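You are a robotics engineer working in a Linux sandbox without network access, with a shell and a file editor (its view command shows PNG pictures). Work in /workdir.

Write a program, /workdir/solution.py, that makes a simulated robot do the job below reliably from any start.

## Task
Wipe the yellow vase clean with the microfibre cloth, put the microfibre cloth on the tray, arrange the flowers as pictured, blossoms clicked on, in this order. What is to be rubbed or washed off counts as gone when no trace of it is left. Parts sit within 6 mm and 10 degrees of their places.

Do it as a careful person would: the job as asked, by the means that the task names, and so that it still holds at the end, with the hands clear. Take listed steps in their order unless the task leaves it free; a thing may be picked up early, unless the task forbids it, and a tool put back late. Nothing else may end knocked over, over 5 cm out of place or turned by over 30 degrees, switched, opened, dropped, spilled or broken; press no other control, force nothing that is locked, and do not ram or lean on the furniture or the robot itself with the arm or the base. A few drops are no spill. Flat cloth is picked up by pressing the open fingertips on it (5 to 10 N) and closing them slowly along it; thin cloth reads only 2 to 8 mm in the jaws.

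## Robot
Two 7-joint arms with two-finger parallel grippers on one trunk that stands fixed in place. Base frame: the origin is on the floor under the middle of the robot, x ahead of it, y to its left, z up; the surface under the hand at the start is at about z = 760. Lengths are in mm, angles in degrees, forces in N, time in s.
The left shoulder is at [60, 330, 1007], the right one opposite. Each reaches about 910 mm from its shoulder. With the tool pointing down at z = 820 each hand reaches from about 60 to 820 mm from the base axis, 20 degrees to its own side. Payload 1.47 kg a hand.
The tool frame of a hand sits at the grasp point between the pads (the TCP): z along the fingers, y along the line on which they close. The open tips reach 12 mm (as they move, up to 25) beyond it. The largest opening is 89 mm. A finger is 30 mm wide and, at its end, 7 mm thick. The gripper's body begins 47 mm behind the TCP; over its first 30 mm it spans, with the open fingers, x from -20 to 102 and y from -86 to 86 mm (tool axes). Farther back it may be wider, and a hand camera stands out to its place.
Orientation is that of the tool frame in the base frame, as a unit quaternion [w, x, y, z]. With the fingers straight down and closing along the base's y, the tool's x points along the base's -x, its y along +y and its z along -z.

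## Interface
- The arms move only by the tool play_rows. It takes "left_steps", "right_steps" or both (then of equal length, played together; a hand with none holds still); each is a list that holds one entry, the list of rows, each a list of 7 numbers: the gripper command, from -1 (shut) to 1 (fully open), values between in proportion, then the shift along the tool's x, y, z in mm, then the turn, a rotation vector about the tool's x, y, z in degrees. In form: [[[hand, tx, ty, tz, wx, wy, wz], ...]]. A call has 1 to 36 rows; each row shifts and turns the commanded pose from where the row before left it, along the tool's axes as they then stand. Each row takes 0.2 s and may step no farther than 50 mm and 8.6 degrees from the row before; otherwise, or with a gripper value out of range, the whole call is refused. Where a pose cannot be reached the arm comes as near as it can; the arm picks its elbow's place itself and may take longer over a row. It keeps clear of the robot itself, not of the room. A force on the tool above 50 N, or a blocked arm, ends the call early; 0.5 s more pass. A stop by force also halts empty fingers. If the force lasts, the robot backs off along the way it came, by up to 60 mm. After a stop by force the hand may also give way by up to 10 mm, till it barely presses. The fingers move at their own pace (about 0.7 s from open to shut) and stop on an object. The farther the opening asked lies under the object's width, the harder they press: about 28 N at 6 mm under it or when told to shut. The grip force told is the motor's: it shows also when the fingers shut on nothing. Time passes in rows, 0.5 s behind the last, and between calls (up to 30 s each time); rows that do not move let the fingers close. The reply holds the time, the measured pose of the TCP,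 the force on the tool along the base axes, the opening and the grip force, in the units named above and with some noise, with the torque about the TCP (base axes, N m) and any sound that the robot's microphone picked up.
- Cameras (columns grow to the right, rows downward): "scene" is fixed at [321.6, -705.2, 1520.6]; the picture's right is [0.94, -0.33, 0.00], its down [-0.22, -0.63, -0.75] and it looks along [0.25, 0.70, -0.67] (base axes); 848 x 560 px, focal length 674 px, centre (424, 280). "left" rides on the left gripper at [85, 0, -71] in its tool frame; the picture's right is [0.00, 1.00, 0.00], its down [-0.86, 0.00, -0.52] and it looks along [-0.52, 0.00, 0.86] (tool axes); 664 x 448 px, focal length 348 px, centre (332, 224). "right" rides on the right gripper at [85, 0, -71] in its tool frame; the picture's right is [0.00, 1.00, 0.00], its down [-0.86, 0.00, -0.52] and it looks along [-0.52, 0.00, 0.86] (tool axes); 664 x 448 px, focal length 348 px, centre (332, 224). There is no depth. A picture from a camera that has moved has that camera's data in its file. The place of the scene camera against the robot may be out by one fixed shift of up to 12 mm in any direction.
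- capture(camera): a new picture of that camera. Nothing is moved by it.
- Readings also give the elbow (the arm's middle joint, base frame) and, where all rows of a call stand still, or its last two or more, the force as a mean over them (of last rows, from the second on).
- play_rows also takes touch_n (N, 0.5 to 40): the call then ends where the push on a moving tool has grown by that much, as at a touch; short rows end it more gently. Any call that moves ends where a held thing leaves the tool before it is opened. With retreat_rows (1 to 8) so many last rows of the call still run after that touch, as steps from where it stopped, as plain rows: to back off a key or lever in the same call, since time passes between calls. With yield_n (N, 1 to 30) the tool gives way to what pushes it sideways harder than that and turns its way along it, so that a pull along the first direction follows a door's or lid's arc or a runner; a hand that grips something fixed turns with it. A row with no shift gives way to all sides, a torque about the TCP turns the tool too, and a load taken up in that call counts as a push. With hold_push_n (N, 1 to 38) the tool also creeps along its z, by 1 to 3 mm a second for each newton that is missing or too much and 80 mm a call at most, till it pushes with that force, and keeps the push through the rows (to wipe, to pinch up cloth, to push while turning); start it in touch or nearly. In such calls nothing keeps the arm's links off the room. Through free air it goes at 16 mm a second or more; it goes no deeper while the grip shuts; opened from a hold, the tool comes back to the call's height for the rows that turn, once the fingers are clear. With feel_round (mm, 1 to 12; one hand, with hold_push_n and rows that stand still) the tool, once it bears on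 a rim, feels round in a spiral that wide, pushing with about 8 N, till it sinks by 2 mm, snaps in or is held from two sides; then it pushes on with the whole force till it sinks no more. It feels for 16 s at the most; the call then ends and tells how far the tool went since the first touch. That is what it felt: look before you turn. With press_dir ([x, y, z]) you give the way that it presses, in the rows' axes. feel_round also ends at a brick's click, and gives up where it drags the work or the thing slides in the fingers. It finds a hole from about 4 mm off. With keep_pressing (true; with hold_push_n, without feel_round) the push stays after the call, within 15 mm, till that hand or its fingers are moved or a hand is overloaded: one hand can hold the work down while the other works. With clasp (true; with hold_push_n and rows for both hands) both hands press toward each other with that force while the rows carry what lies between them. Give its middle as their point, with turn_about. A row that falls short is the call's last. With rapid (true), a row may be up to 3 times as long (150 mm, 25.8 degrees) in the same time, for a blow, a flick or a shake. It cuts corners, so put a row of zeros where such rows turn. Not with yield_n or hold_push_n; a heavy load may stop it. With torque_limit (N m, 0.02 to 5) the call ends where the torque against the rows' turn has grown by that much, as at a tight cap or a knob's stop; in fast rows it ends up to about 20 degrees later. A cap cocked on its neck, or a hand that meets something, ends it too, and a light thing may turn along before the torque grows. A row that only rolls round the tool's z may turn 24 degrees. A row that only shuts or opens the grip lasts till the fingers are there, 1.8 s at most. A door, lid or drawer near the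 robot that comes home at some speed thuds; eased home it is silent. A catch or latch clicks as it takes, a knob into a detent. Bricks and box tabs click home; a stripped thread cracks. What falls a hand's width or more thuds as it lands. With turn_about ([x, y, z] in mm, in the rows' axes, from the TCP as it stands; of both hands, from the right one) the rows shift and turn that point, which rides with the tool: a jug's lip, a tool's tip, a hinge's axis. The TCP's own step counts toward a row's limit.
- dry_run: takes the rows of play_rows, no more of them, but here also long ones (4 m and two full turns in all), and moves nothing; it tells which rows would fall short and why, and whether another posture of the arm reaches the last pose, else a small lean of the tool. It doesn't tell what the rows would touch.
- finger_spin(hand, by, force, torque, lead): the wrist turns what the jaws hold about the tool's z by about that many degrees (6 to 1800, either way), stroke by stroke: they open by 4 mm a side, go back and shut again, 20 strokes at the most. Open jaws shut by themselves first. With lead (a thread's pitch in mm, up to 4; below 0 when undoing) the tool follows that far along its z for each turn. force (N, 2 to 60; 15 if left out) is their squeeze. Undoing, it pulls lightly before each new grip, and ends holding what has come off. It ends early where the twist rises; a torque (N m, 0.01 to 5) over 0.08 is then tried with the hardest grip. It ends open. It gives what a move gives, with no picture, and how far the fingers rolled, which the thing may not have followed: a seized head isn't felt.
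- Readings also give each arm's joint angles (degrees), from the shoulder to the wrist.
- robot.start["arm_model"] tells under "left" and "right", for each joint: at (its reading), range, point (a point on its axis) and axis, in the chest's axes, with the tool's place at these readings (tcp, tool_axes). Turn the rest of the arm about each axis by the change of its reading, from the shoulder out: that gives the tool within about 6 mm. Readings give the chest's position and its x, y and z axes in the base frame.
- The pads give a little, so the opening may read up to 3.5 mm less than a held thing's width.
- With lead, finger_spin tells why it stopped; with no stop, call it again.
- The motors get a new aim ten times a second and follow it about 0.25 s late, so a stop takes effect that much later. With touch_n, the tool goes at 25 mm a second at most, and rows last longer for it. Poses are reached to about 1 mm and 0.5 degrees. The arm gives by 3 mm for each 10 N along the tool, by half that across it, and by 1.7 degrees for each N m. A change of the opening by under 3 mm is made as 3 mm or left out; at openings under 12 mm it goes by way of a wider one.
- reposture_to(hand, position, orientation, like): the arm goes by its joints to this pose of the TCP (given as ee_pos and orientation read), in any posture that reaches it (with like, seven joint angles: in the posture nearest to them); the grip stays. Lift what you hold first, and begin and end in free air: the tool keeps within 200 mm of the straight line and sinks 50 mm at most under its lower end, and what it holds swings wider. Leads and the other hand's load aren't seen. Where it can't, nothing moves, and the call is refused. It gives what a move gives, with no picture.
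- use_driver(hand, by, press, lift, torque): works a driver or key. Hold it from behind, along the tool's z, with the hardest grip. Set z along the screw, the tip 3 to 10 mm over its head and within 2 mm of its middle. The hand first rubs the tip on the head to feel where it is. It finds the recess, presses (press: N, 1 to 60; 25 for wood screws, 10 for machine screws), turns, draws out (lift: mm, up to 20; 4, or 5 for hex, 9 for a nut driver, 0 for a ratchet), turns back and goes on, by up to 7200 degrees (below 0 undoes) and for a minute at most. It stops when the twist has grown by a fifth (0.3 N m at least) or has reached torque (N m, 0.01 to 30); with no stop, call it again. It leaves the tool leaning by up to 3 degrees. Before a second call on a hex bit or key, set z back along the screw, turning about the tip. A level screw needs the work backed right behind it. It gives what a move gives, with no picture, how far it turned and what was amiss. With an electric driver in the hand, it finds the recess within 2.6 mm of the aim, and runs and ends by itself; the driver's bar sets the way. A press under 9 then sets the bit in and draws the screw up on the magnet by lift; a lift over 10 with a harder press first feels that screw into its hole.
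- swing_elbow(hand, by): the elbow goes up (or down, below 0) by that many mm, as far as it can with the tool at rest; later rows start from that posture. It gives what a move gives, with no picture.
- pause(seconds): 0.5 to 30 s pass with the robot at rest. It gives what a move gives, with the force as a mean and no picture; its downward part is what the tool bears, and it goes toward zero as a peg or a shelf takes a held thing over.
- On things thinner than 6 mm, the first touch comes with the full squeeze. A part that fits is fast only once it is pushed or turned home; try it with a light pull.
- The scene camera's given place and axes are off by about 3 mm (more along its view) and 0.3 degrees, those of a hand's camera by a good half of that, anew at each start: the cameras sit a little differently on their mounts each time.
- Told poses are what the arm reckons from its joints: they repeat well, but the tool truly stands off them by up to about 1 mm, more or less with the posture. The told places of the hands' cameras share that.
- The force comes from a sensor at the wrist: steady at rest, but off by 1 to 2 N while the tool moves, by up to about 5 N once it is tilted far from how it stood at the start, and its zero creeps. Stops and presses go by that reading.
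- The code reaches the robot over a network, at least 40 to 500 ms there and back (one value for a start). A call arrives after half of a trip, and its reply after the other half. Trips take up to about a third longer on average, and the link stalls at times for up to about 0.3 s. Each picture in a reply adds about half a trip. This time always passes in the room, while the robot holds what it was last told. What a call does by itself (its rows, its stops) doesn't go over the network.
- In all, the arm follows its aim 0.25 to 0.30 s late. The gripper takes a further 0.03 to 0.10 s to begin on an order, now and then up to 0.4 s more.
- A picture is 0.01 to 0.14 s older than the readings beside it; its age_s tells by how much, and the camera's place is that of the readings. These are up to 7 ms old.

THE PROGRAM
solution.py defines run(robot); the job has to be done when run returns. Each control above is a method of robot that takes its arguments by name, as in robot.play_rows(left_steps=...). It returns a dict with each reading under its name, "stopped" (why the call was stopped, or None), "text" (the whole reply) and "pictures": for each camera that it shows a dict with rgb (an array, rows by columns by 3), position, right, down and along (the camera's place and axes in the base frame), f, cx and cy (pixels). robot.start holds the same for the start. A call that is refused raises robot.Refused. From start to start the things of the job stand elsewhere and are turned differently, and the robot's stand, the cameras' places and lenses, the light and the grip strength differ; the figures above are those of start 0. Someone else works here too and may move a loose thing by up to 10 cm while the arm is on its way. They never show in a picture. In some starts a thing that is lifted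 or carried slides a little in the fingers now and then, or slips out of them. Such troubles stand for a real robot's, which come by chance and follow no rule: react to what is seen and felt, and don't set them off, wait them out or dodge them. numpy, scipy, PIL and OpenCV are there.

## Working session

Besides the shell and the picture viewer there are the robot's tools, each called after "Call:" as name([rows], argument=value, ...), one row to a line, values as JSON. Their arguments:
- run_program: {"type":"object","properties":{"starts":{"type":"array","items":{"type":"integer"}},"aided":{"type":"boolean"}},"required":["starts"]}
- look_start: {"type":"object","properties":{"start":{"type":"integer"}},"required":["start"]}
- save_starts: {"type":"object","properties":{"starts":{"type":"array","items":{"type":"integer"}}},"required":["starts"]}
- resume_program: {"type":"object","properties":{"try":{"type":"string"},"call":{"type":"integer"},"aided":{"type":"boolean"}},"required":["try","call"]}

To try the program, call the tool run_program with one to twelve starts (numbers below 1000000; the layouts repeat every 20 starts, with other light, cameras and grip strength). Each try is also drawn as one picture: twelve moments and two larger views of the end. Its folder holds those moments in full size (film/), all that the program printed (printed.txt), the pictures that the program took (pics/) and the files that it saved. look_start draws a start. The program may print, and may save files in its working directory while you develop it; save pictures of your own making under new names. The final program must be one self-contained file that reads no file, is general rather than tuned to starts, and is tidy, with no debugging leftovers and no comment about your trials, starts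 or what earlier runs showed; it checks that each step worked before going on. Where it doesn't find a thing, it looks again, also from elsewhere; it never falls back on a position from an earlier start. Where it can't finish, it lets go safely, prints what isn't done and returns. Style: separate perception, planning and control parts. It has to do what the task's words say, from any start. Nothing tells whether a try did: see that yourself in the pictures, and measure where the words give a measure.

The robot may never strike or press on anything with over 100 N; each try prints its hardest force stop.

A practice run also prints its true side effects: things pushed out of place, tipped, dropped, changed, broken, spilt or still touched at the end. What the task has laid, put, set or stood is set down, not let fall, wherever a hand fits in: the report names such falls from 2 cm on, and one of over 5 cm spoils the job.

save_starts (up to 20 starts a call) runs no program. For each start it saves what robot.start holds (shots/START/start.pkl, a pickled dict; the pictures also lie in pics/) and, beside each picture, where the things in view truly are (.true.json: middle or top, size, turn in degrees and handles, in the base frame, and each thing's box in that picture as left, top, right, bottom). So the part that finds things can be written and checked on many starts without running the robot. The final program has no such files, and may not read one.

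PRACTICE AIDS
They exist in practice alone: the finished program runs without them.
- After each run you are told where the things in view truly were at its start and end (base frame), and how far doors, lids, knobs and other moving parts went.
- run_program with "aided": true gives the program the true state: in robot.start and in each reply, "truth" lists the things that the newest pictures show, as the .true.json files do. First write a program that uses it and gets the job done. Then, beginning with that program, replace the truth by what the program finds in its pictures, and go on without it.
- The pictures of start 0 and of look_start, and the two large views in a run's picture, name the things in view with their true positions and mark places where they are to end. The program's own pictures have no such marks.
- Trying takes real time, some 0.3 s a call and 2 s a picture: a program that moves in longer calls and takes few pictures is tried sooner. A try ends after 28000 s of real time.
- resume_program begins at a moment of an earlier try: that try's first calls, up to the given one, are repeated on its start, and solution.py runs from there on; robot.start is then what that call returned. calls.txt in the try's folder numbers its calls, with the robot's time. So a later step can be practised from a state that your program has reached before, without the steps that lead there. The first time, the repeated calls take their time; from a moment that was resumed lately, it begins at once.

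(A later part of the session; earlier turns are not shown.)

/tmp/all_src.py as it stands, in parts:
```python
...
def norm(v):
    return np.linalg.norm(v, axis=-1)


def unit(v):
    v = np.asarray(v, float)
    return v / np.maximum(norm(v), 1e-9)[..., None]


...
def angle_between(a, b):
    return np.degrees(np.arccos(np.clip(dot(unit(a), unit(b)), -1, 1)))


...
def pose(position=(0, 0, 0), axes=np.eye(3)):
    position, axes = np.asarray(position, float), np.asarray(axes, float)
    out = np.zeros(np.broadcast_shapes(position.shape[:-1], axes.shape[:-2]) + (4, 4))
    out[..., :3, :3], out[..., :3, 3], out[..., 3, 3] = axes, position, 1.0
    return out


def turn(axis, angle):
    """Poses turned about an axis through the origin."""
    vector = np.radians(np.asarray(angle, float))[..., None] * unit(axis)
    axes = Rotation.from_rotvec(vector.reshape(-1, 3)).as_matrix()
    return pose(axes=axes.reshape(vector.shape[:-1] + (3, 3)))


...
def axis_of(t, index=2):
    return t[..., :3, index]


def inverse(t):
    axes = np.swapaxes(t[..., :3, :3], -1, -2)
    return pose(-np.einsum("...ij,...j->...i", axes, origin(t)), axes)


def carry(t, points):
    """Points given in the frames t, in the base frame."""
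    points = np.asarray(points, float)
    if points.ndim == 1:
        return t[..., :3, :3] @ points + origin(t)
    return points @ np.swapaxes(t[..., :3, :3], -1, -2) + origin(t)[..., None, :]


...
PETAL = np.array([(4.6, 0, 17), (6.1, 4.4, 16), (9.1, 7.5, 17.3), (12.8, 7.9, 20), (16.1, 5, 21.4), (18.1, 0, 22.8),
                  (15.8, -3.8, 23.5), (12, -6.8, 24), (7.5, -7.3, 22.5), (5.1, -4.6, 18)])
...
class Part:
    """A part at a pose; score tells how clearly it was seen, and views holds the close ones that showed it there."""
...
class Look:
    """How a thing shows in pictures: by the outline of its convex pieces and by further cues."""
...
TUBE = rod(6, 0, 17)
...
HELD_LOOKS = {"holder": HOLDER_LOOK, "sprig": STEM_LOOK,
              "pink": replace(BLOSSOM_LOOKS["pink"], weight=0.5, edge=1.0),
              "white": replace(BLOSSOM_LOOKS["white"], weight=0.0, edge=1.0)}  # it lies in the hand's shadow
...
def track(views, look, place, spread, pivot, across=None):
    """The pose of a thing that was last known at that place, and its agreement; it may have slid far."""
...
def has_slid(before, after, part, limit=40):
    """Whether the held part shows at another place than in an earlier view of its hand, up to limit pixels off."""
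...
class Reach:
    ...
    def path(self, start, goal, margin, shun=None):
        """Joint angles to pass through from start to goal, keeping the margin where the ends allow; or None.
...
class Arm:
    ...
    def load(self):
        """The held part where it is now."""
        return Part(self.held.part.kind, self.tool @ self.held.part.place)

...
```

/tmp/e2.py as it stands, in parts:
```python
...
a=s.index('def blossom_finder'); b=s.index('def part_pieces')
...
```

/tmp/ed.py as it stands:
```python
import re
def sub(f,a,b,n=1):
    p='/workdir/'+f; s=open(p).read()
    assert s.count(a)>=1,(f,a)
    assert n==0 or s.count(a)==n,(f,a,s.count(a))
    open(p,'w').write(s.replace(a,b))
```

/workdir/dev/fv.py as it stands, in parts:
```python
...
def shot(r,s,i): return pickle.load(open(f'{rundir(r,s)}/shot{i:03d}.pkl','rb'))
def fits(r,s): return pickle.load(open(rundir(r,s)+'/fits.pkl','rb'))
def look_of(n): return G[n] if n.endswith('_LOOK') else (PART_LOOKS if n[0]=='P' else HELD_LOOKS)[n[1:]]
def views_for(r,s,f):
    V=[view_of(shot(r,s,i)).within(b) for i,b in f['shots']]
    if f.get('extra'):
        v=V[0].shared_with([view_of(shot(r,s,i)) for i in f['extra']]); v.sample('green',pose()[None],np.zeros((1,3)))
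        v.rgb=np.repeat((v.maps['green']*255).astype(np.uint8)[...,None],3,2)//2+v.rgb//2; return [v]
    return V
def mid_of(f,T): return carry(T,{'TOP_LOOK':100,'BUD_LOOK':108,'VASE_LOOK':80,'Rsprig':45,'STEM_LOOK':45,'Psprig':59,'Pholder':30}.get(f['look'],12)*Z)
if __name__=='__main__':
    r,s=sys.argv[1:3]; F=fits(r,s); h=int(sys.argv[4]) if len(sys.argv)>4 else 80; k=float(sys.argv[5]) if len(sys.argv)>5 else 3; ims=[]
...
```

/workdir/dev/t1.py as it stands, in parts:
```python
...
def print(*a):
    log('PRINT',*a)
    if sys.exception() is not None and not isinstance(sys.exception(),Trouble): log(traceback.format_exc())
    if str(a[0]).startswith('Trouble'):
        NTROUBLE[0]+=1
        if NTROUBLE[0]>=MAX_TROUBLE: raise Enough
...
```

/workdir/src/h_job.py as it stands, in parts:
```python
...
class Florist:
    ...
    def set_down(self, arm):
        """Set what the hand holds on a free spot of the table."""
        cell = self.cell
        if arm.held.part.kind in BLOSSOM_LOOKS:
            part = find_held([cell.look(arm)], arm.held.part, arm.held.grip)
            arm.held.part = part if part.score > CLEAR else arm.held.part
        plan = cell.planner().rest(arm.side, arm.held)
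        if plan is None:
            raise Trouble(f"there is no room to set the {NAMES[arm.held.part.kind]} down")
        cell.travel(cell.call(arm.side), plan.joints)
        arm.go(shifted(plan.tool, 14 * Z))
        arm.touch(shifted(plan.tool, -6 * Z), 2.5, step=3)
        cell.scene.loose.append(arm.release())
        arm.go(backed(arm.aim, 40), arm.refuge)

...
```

View /workdir/v/m.png

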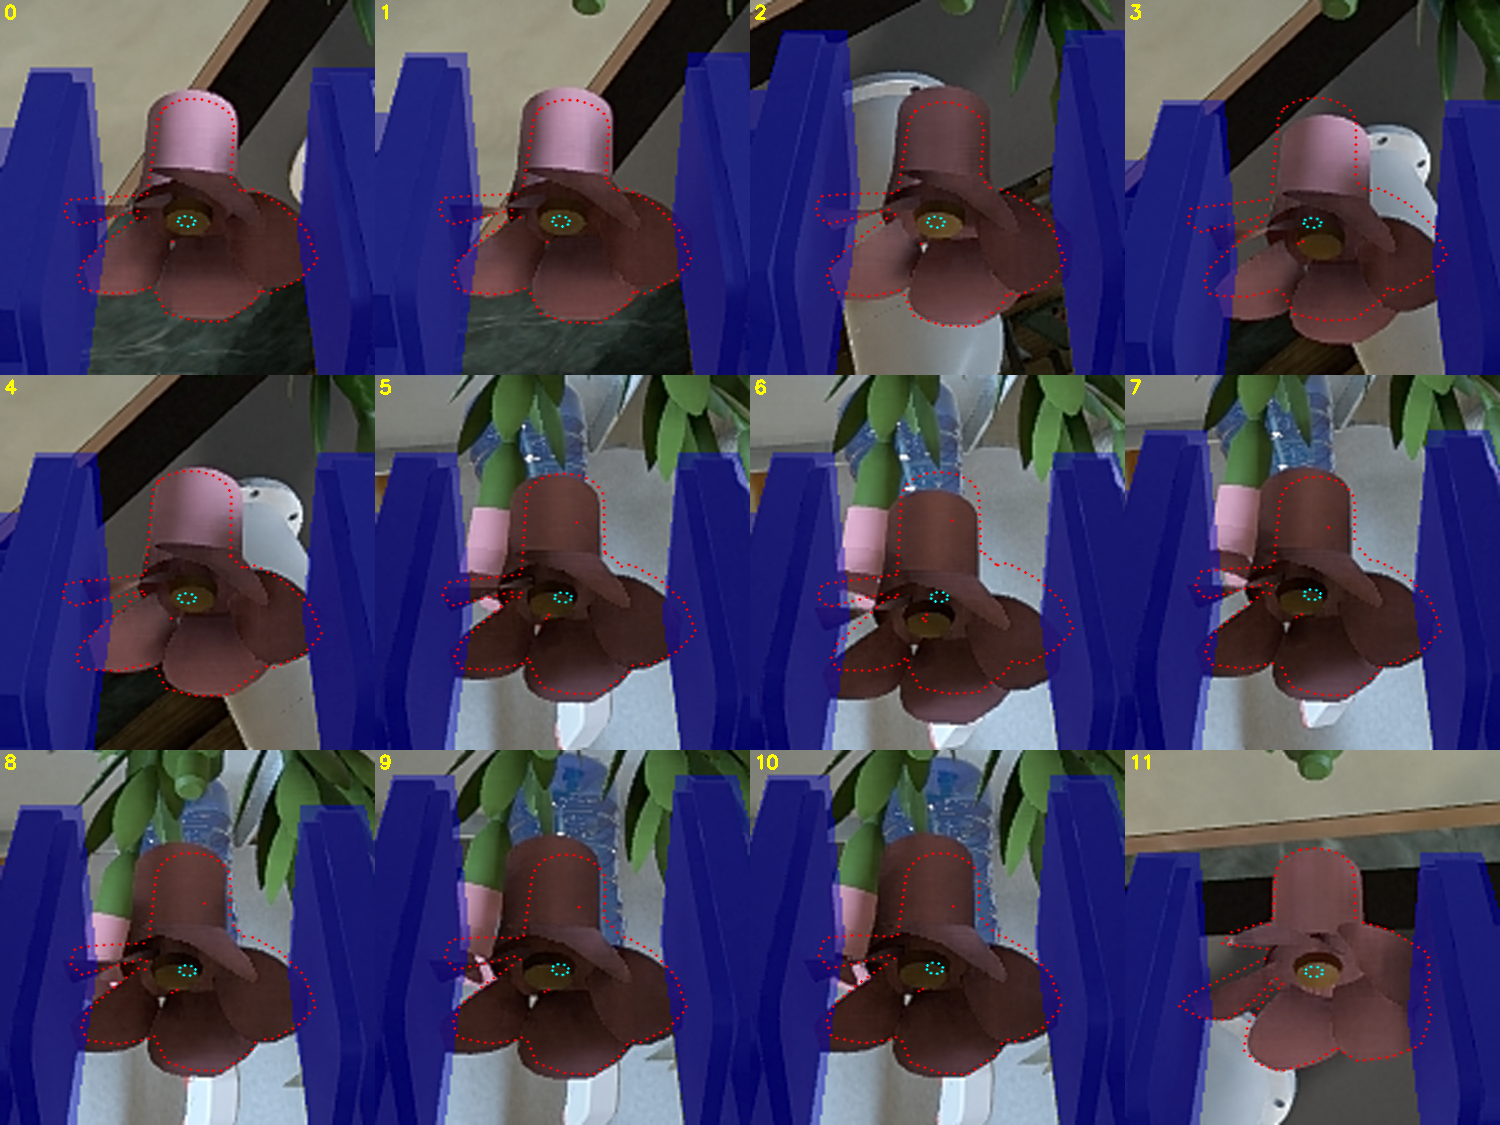

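```bash
cd /workdir/dev; cat > hb.py <<'E'
from fv import *
import os
np.set_printoptions(suppress=True,precision=1,linewidth=200)
def dataset():
    D=[]
    for d in sorted(glob.glob('/workdir/runs/02[3-9]_start*')):
        r,s=os.path.basename(d).split('_start')
        if not os.path.exists(d+'/fits.pkl'): continue
        for i,f in enumerate(fits(r,s)):
            if f['who']=='find_held' and f['look'] in('Hpink','Hwhite') and len(f['shots'])>=3: D.append((r,s,i,f))
    return D
def truth_in_tool(r,s,f):
    p=shot(r,s,f['shots'][-1][0]); T=[t for t in p['truth'] or [] if f['look'][1:]+' b' in t['name']]
    base=f['shots'][-1][1]; c=carry(base@f['after'],12*Z)
    if not T: return None
    t=min(T,key=lambda t:norm(c-t['centre'])); return carry(inverse(base),np.array(t['centre'])),t.get('tilt')
PETALS=list(carry(turn(Z, np.arange(5) * 72.0), PETAL))
def variant(colour,name):
    L=HELD_LOOKS[colour]
    if name=='now': return L
    w=float(name[1:])
    if name[0]=='t': return replace(L,details=[Look(colour,[TUBE],covers=PETALS,weight=L.weight*w,edge=L.edge*w)])
    if name[0]=='e': return replace(L,details=[Look(colour,[TUBE],covers=PETALS,weight=0,edge=1.5*w)])
if __name__=='__main__':
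    D=dataset(); part=int(sys.argv[1]); names=sys.argv[2].split(','); out=[]
    for r,s,i,f in D[part::2]:
        t=truth_in_tool(r,s,f)
        if t is None: continue
        V=views_for(r,s,f); colour=f['look'][1:]
        for v in V: v.tool=pose()
        if has_slid(V[0],V[-1],Part(colour,f['after'])): continue
        row={}
        for n in names:
            p,sc=track(V,variant(colour,n),f['before'],*f['args'],**f['kw']); row[n]=(p,sc)
        out.append((r,s,i,colour,t,f['before'],f['shots'][-1][1],V[-1].position,row))
    pickle.dump(out,open(f'/tmp/hb{part}.pkl','wb'))
E
cat > hb2.py <<'E'
from fv import *
np.set_printoptions(suppress=True,precision=1,linewidth=200)
R=pickle.load(open('/tmp/hb0.pkl','rb'))+pickle.load(open('/tmp/hb1.pkl','rb')); print(len(R))
for colour in('pink','white'):
  S=[r for r in R if r[3]==colour]; print(colour,len(S))
  for n in S[0][-1]:
    E=[]
    for r,s,i,c,(t,tilt),before,base,cam,row in S:
        p,sc=row[n]; m=carry(p,12*Z); u=unit(m-cam); e=m-t; E.append((e@u,e[1],e@np.cross(Y,u),angle_between(axis_of(base@p),Z)-tilt,sc))
    E=np.array(E); med=np.median(E,0); a=np.abs(E-med)
    worst=np.argsort(-a[:,0])[:6]
    print('  %-5s med'%n,med,'sd',E.std(0).round(2).tolist(),'p90',np.percentile(a,90,axis=0)[:4],'minscore %.2f'%E[:,4].min(),[(S[j][1],S[j][2],round(float(E[j,0]),1)) for j in worst])
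E
export OMP_NUM_THREADS=1; (timeout 570 python hb.py 0 now,t0.5,t1,e1 &) ; timeout 570 python hb.py 1 now,t0.5,t1,e1; sleep 10; python hb2.py
```

```text
Traceback (most recent call last):
  File "/workdir/dev/hb2.py", line 3, in <module>
    R=pickle.load(open('/tmp/hb0.pkl','rb'))+pickle.load(open('/tmp/hb1.pkl','rb')); print(len(R))
                  ~~~~^^^^^^^^^^^^^^^^^^^^^
FileNotFoundError: [Errno 2] No such file or directory: '/tmp/hb0.pkl'
```

```bash
cd /workdir; ls -la /tmp/hb*.pkl /tmp/ed.py 2>&1; ps aux | grep python | head; cat dev/hb.py; echo ------; cat dev/hb2.py; wc -l src/*.py
```

```text
-rw-r--r-- 1 agent agent    187 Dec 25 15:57 /tmp/ed.py
-rw-r--r-- 1 agent agent 104085 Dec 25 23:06 /tmp/hb0.pkl
-rw-r--r-- 1 agent agent  99465 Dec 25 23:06 /tmp/hb1.pkl
agent    16778  0.0  0.0   4320  2664 ?        S    23:07   0:00 grep python
from fv import *
import os
np.set_printoptions(suppress=True,precision=1,linewidth=200)
def dataset():
    D=[]
    for d in sorted(glob.glob('/workdir/runs/02[3-9]_start*')):
        r,s=os.path.basename(d).split('_start')
        if not os.path.exists(d+'/fits.pkl'): continue
        for i,f in enumerate(fits(r,s)):
            if f['who']=='find_held' and f['look'] in('Hpink','Hwhite') and len(f['shots'])>=3: D.append((r,s,i,f))
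    return D
def truth_in_tool(r,s,f):
    p=shot(r,s,f['shots'][-1][0]); T=[t for t in p['truth'] or [] if f['look'][1:]+' b' in t['name']]
    base=f['shots'][-1][1]; c=carry(base@f['after'],12*Z)
    if not T: return None
    t=min(T,key=lambda t:norm(c-t['centre'])); return carry(inverse(base),np.array(t['centre'])),t.get('tilt')
PETALS=list(carry(turn(Z, np.arange(5) * 72.0), PETAL))
def variant(colour,name):
    L=HELD_LOOKS[colour]
    if name=='now': return L
    w=float(name[1:])
    if name[0]=='t': return replace(L,details=[Look(colour,[TUBE],covers=PETALS,weight=L.weight*w,edge=L.edge*w)])
    if name[0]=='e': return replace(L,details=[Look(colour,[TUBE],covers=PETALS,weight=0,edge=1.5*w)])
if __name__=='__main__':
    D=dataset(); part=int(sys.argv[1]); names=sys.argv[2].split(','); out=[]
    for r,s,i,f in D[part::2]:
        t=truth_in_tool(r,s,f)
        if t is None: continue
        V=views_for(r,s,f); colour=f['look'][1:]
        for v in V: v.tool=pose()
        if has_slid(V[0],V[-1],Part(colour,f['after'])): continue
        row={}
        for n in names:
            p,sc=track(V,variant(colour,n),f['before'],*f['args'],**f['kw']); row[n]=(p,sc)
        out.append((r,s,i,colour,t,f['before'],f['shots'][-1][1],V[-1].position,row))
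    pickle.dump(out,open(f'/tmp/hb{part}.pkl','wb'))
------
from fv import *
np.set_printoptions(suppress=True,precision=1,linewidth=200)
R=pickle.load(open('/tmp/hb0.pkl','rb'))+pickle.load(open('/tmp/hb1.pkl','rb')); print(len(R))
for colour in('pink','white'):
  S=[r for r in R if r[3]==colour]; print(colour,len(S))
  for n in S[0][-1]:
    E=[]
    for r,s,i,c,(t,tilt),before,base,cam,row in S:
        p,sc=row[n]; m=carry(p,12*Z); u=unit(m-cam); e=m-t; E.append((e@u,e[1],e@np.cross(Y,u),angle_between(axis_of(base@p),Z)-tilt,sc))
    E=np.array(E); med=np.median(E,0); a=np.abs(E-med)
    worst=np.argsort(-a[:,0])[:6]
    print('  %-5s med'%n,med,'sd',E.std(0).round(2).tolist(),'p90',np.percentile(a,90,axis=0)[:4],'minscore %.2f'%E[:,4].min(),[(S[j][1],S[j][2],round(float(E[j,0]),1)) for j in worst])
   144 src/a_head.py
   127 src/b_shapes.py
   694 src/c_see.py
   245 src/d_plan.py
   593 src/e_scene.py
   140 src/f_arm.py
   185 src/g_cell.py
   569 src/h_job.py
  2697 total
```

```bash
cd /workdir; cat src/b_shapes.py
```

```text
# =============================================================================
# Shapes of the things and of the hand
# =============================================================================
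TABLE_Z, TABLE_WIDTH = 760.0, 1210.0

VASE_HEIGHTS = (0, 10, 25, 45, 60, 75, 90, 105, 120, 130, 144)
VASE_RADII = (28, 38, 47, 51.5, 50, 46, 40, 34, 31, 31.5, 36)
VASE_RIM_WIDTHS = (62, 80)

HOLDER_SEAT = 122.0          # height of the seated holder's underside in the vase
PLUG_SINKS = 21.0            # how far below the vase's rim that is
HOLDER_YAW = 45.0            # the leaflet shows the tubes on the diagonals ...
VASE_FRONT = 174.0           # ... of a vase whose marked side has this azimuth
# Mouths of the five tubes in the holder's frame, the middle one first; z points out.
HOLDER_MOUTHS = frame(
    np.vstack([56.0 * Z, ring(25.5, 33.7, 4)]),
    np.vstack([Z, heading(np.arange(4) * 90.0, 70.0)]))

# A sprig's frame sits at the end of its stem, with z toward the peg.
SPRIG_LENGTH = 118.0
SPRIG_SINKS = 30.0
BUD_TOP, BUD_WIDTH = 111.0, 11.0

# A blossom's frame sits at the mouth of its tube, with z toward the petals and x to a petal's tip.
PETAL = np.array([(4.6, 0, 17), (6.1, 4.4, 16), (9.1, 7.5, 17.3), (12.8, 7.9, 20), (16.1, 5, 21.4), (18.1, 0, 22.8),
                  (15.8, -3.8, 23.5), (12, -6.8, 24), (7.5, -7.3, 22.5), (5.1, -4.6, 18)])
PETAL_HEIGHT, PETAL_TOP = 22.0, 24.0
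PEG_SINKS, PEG_EARLY = 7.0, 1.2  # the peg meets it that much sooner than the pictures suggest
LYING = 21.0  # the elevation of its axis when it lies on its side

# The frames of the stand, the tray and the leaflet sit on the table, with x away from their front.
STAND_SIZE = np.array([240.0, 220.0, 12.0])
STAND_SOCKETS = np.array([(90, 70, 40), (90, 0, 40), (90, -70, 40), (32, 35, 40), (32, -35, 40)], float)
STAND_PEGS = np.array([(-32, 71, 22), (-32, 19, 22), (-32, -34, 22), (-88, 71, 22), (-88, 19, 22)], float)
TRAY_SIZE, TRAY_RIM = np.array([363.0, 270.0, 5.0]), 30.0
LEAFLET_FACE = np.array([(-94, -210, 3), (-94, 210, 3), (38, 210, 265), (38, -210, 265)], float)
CLOTH_HEIGHT, CLOTH_RADIUS = 45.0, 62.0
BOTTLE_RADIUS, BOTTLE_HEIGHT = 38.0, 246.0

# Rods (two ends and a radius) that fill each kind of part, and the height of its middle.
BLOSSOM_RODS = [(5 * Z, 13 * Z, 6.5)] + [(19 * Z, tip, 6.0) for tip in ring(12.3, 20, 5)]
PART_RODS = {
    "holder": [(12 * Z, carry(mouth, -5 * Z), 6.5) for mouth in HOLDER_MOUTHS]
    + [(a, b, 12.0) for a, b in zip(ring(27, 14, 8), np.roll(ring(27, 14, 8), 1, 0))],
    "sprig": [(2 * Z, 48 * Z, 2.5), (63 * Z, 84 * Z, 16.0), (102 * Z, 112 * Z, 6.0)],
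    "pink": BLOSSOM_RODS,
    "white": BLOSSOM_RODS,
    "cloth": [(0 * Z, 0 * Z, CLOTH_RADIUS)],
}
NAMES = {"holder": "holder", "sprig": "sprig", "pink": "pink blossom", "white": "white blossom", "cloth": "cloth"}
PART_MIDDLES = {"holder": 28.0, "sprig": 59.0, "pink": 12.0, "white": 12.0}

SIDES = ("left", "right")
FULL_OPENING, EMPTY = 88.8, 1.5  # what the fingers read when open, and at most when shut on nothing
FINGER_BALLS = 23
CAMERA_IN_TOOL = frame([85.1, 0.0, -70.65], (-0.5171, 0, 0.8559), Y)


@dataclass(eq=False)
class Part:
    """A part at a pose; score tells how clearly it was seen, and views holds the close ones that showed it there."""
    kind: str
    place: np.ndarray
    score: float = 1.0
    views: list = field(default_factory=list)

    def middle(self):
        return carry(self.place, PART_MIDDLES[self.kind] * Z)

    def is_standing_sprig(self):
        return self.kind == "sprig" and axis_of(self.place)[2] > 0.8

    def rods(self):
        return [(carry(self.place, a), carry(self.place, b), radius) for a, b, radius in PART_RODS[self.kind]]

    def balls(self):
        return np.array([(*centre, radius) for a, b, radius in self.rods()
                         for centre in np.linspace(a, b, int(norm(b - a) / max(radius, 7)) + 1)])


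def tipped(azimuths, elevations=LYING):
    """Poses of a blossom on its side, facing those ways; with a lower elevation it leans on its petals alone."""
    heights = 10.5 + (LYING - np.asarray(elevations)) / 4
    return frame(np.multiply.outer(heights, Z), heading(azimuths, elevations), Z) @ pose(-14 * Z)


def finger_reach(opening):
    """How far the fingertips stand beyond the TCP."""
    return float(np.interp(opening, (0, 12, 30, 55, 72, 89), (24, 25, 24.5, 22, 18.5, 12)))


def hand_balls(opening):
    """Balls (x, y, z, radius) that fill the hand, in the tool frame; the fingers come first."""
    half, tip = opening / 2, finger_reach(opening)
    knuckle = np.array([0, np.interp(opening, (0, 30, 55, 89), (43, 56, 66, 76)),
                        np.interp(opening, (0, 30, 55, 89), (-45, -47, -53, -66)), 13])
    hinge = np.array([0, half + 11, tip - 44, 13])
    finger = [(x, half + 3.3, tip - z, 3.3) for x in (-12.3, -6, 0, 6, 12.3) for z in (3.3, 9)]
    finger += [(x, half + 6.3, tip - z, 6.5) for x in (-9.3, 0, 9.3) for z in (18, 27, 36)]
    finger += [hinge + (x, 0, 0, -3) for x in (-7, 7)] + [(hinge + knuckle) / 2, knuckle]
    body = [(3, y, z, r) for y in (-27, 0, 27) for z, r in ((-68, 33), (-100, 37), (-130, 39))]
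    camera = [(92, 0, -82, 27), (65, 0, -105, 15), (-46, 0, -92, 24), (-46, 0, -110, 24)]
    wrist = [(0, 0, -165, 50), (0, 45, -165, 20), (0, 0, -210, 55), (0, 0, -250, 58)]
    finger = np.array(finger, float)
    return np.vstack([finger, finger * (1, -1, 1, 1), body, camera, wrist])


def ball_pieces(balls):
    """Convex pieces around balls, given as rows of a centre and a radius."""
    corners = 1.08 * np.vstack([ring(1.0, 0.0, 8), ring(0.7, 0.7, 6), ring(0.7, -0.7, 6), Z, -Z])
    return [ball[:3] + ball[3] * corners for ball in balls]


def finger_pieces(opening):
    """Convex pieces that cover the fingers as the hand's camera sees them, in the tool frame."""
    half, tip = opening / 2, finger_reach(opening)
    hinge, _, knuckle = ball_pieces(hand_balls(opening)[FINGER_BALLS - 3:FINGER_BALLS])
    pieces = [np.stack(grid((-15.5, 15.5), (half - 0.7, half + thick), (tip - start, tip - end)), 1)
              for thick, start, end in ((7.5, -0.5, 15), (13.5, 12, 50))]
    pieces.append(np.vstack([hinge, knuckle]))
    return pieces + [piece * (1, -1, 1) for piece in pieces]


def vase_radius(height):
    return np.interp(height, VASE_HEIGHTS, VASE_RADII)
```

```bash
cd /workdir/dev; python hb2.py
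```

```text
174
pink 141
  now   med [-0.6  0.2  0.1  0.4  0.7] sd [3.11, 1.69, 1.53, 1.59, 0.07] p90 [4.3 2.6 2.5 2.2] minscore 0.48 [('1047', 86, 17.2), ('1047', 57, 11.4), ('1047', 84, 10.3), ('1047', 81, 9.4), ('1047', 49, 6.6), ('1017', 84, 6.3)]
  t0.5  med [-1.1  0.2  0.2  0.3  0.7] sd [2.86, 1.7, 1.51, 1.68, 0.06] p90 [4.  2.8 2.5 2.4] minscore 0.46 [('1047', 86, 17.5), ('1047', 57, 7.7), ('1047', 84, 6.9), ('1047', 81, 5.2), ('1015', 52, -7.5), ('515', 56, -7.3)]
  t1    med [-1.4  0.1  0.2  0.5  0.7] sd [2.88, 1.69, 1.51, 1.56, 0.06] p90 [4.1 2.7 2.6 2.2] minscore 0.42 [('1047', 86, 14.8), ('1047', 57, 9.9), ('1047', 84, 6.8), ('1047', 81, 5.3), ('1015', 52, -8.0), ('515', 61, -7.6)]
  e1    med [-1.5  0.2  0.2  0.5  0.8] sd [2.9, 1.7, 1.52, 1.59, 0.06] p90 [4.3 2.8 2.6 2.3] minscore 0.45 [('1047', 86, 15.1), ('1047', 57, 9.9), ('1015', 52, -8.5), ('515', 61, -7.7), ('1047', 81, 4.5), ('1047', 84, 4.5)]
white 33
  now   med [-1.2 -0.3  0.6  0.5  0.6] sd [2.62, 1.64, 1.35, 1.18, 0.08] p90 [4.6 2.7 2.2 1.2] minscore 0.38 [('517', 39, 6.2), ('1049', 48, 3.7), ('1057', 48, -6.0), ('517', 48, 3.5), ('1046', 38, 3.3), ('1047', 35, -4.7)]
  t0.5  med [-2.2 -0.2  0.6  0.6  0.7] sd [2.51, 1.68, 1.34, 1.16, 0.07] p90 [4.5 2.5 2.2 1.4] minscore 0.49 [('1057', 48, -7.8), ('517', 39, 3.1), ('1046', 38, 2.9), ('517', 48, 2.3), ('1049', 48, 2.1), ('1017', 40, 2.0)]
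  t1    med [-2.2 -0.3  0.6  0.5  0.7] sd [2.55, 1.74, 1.39, 1.23, 0.07] p90 [4.3 2.8 2.3 1.4] minscore 0.47 [('1057', 48, -8.0), ('517', 39, 3.1), ('1046', 38, 2.8), ('1049', 48, 2.3), ('1017', 40, 1.7), ('517', 48, 1.6)]
  e1    med [-2.3 -0.2  0.6  0.6  0.7] sd [2.51, 1.67, 1.37, 1.16, 0.07] p90 [3.7 2.5 2.3 1.7] minscore 0.46 [('1057', 48, -8.3), ('517', 39, 3.1), ('1046', 38, 2.6), ('517', 48, 1.4), ('1012', 42, 1.4), ('1017', 40, 1.3)]
```

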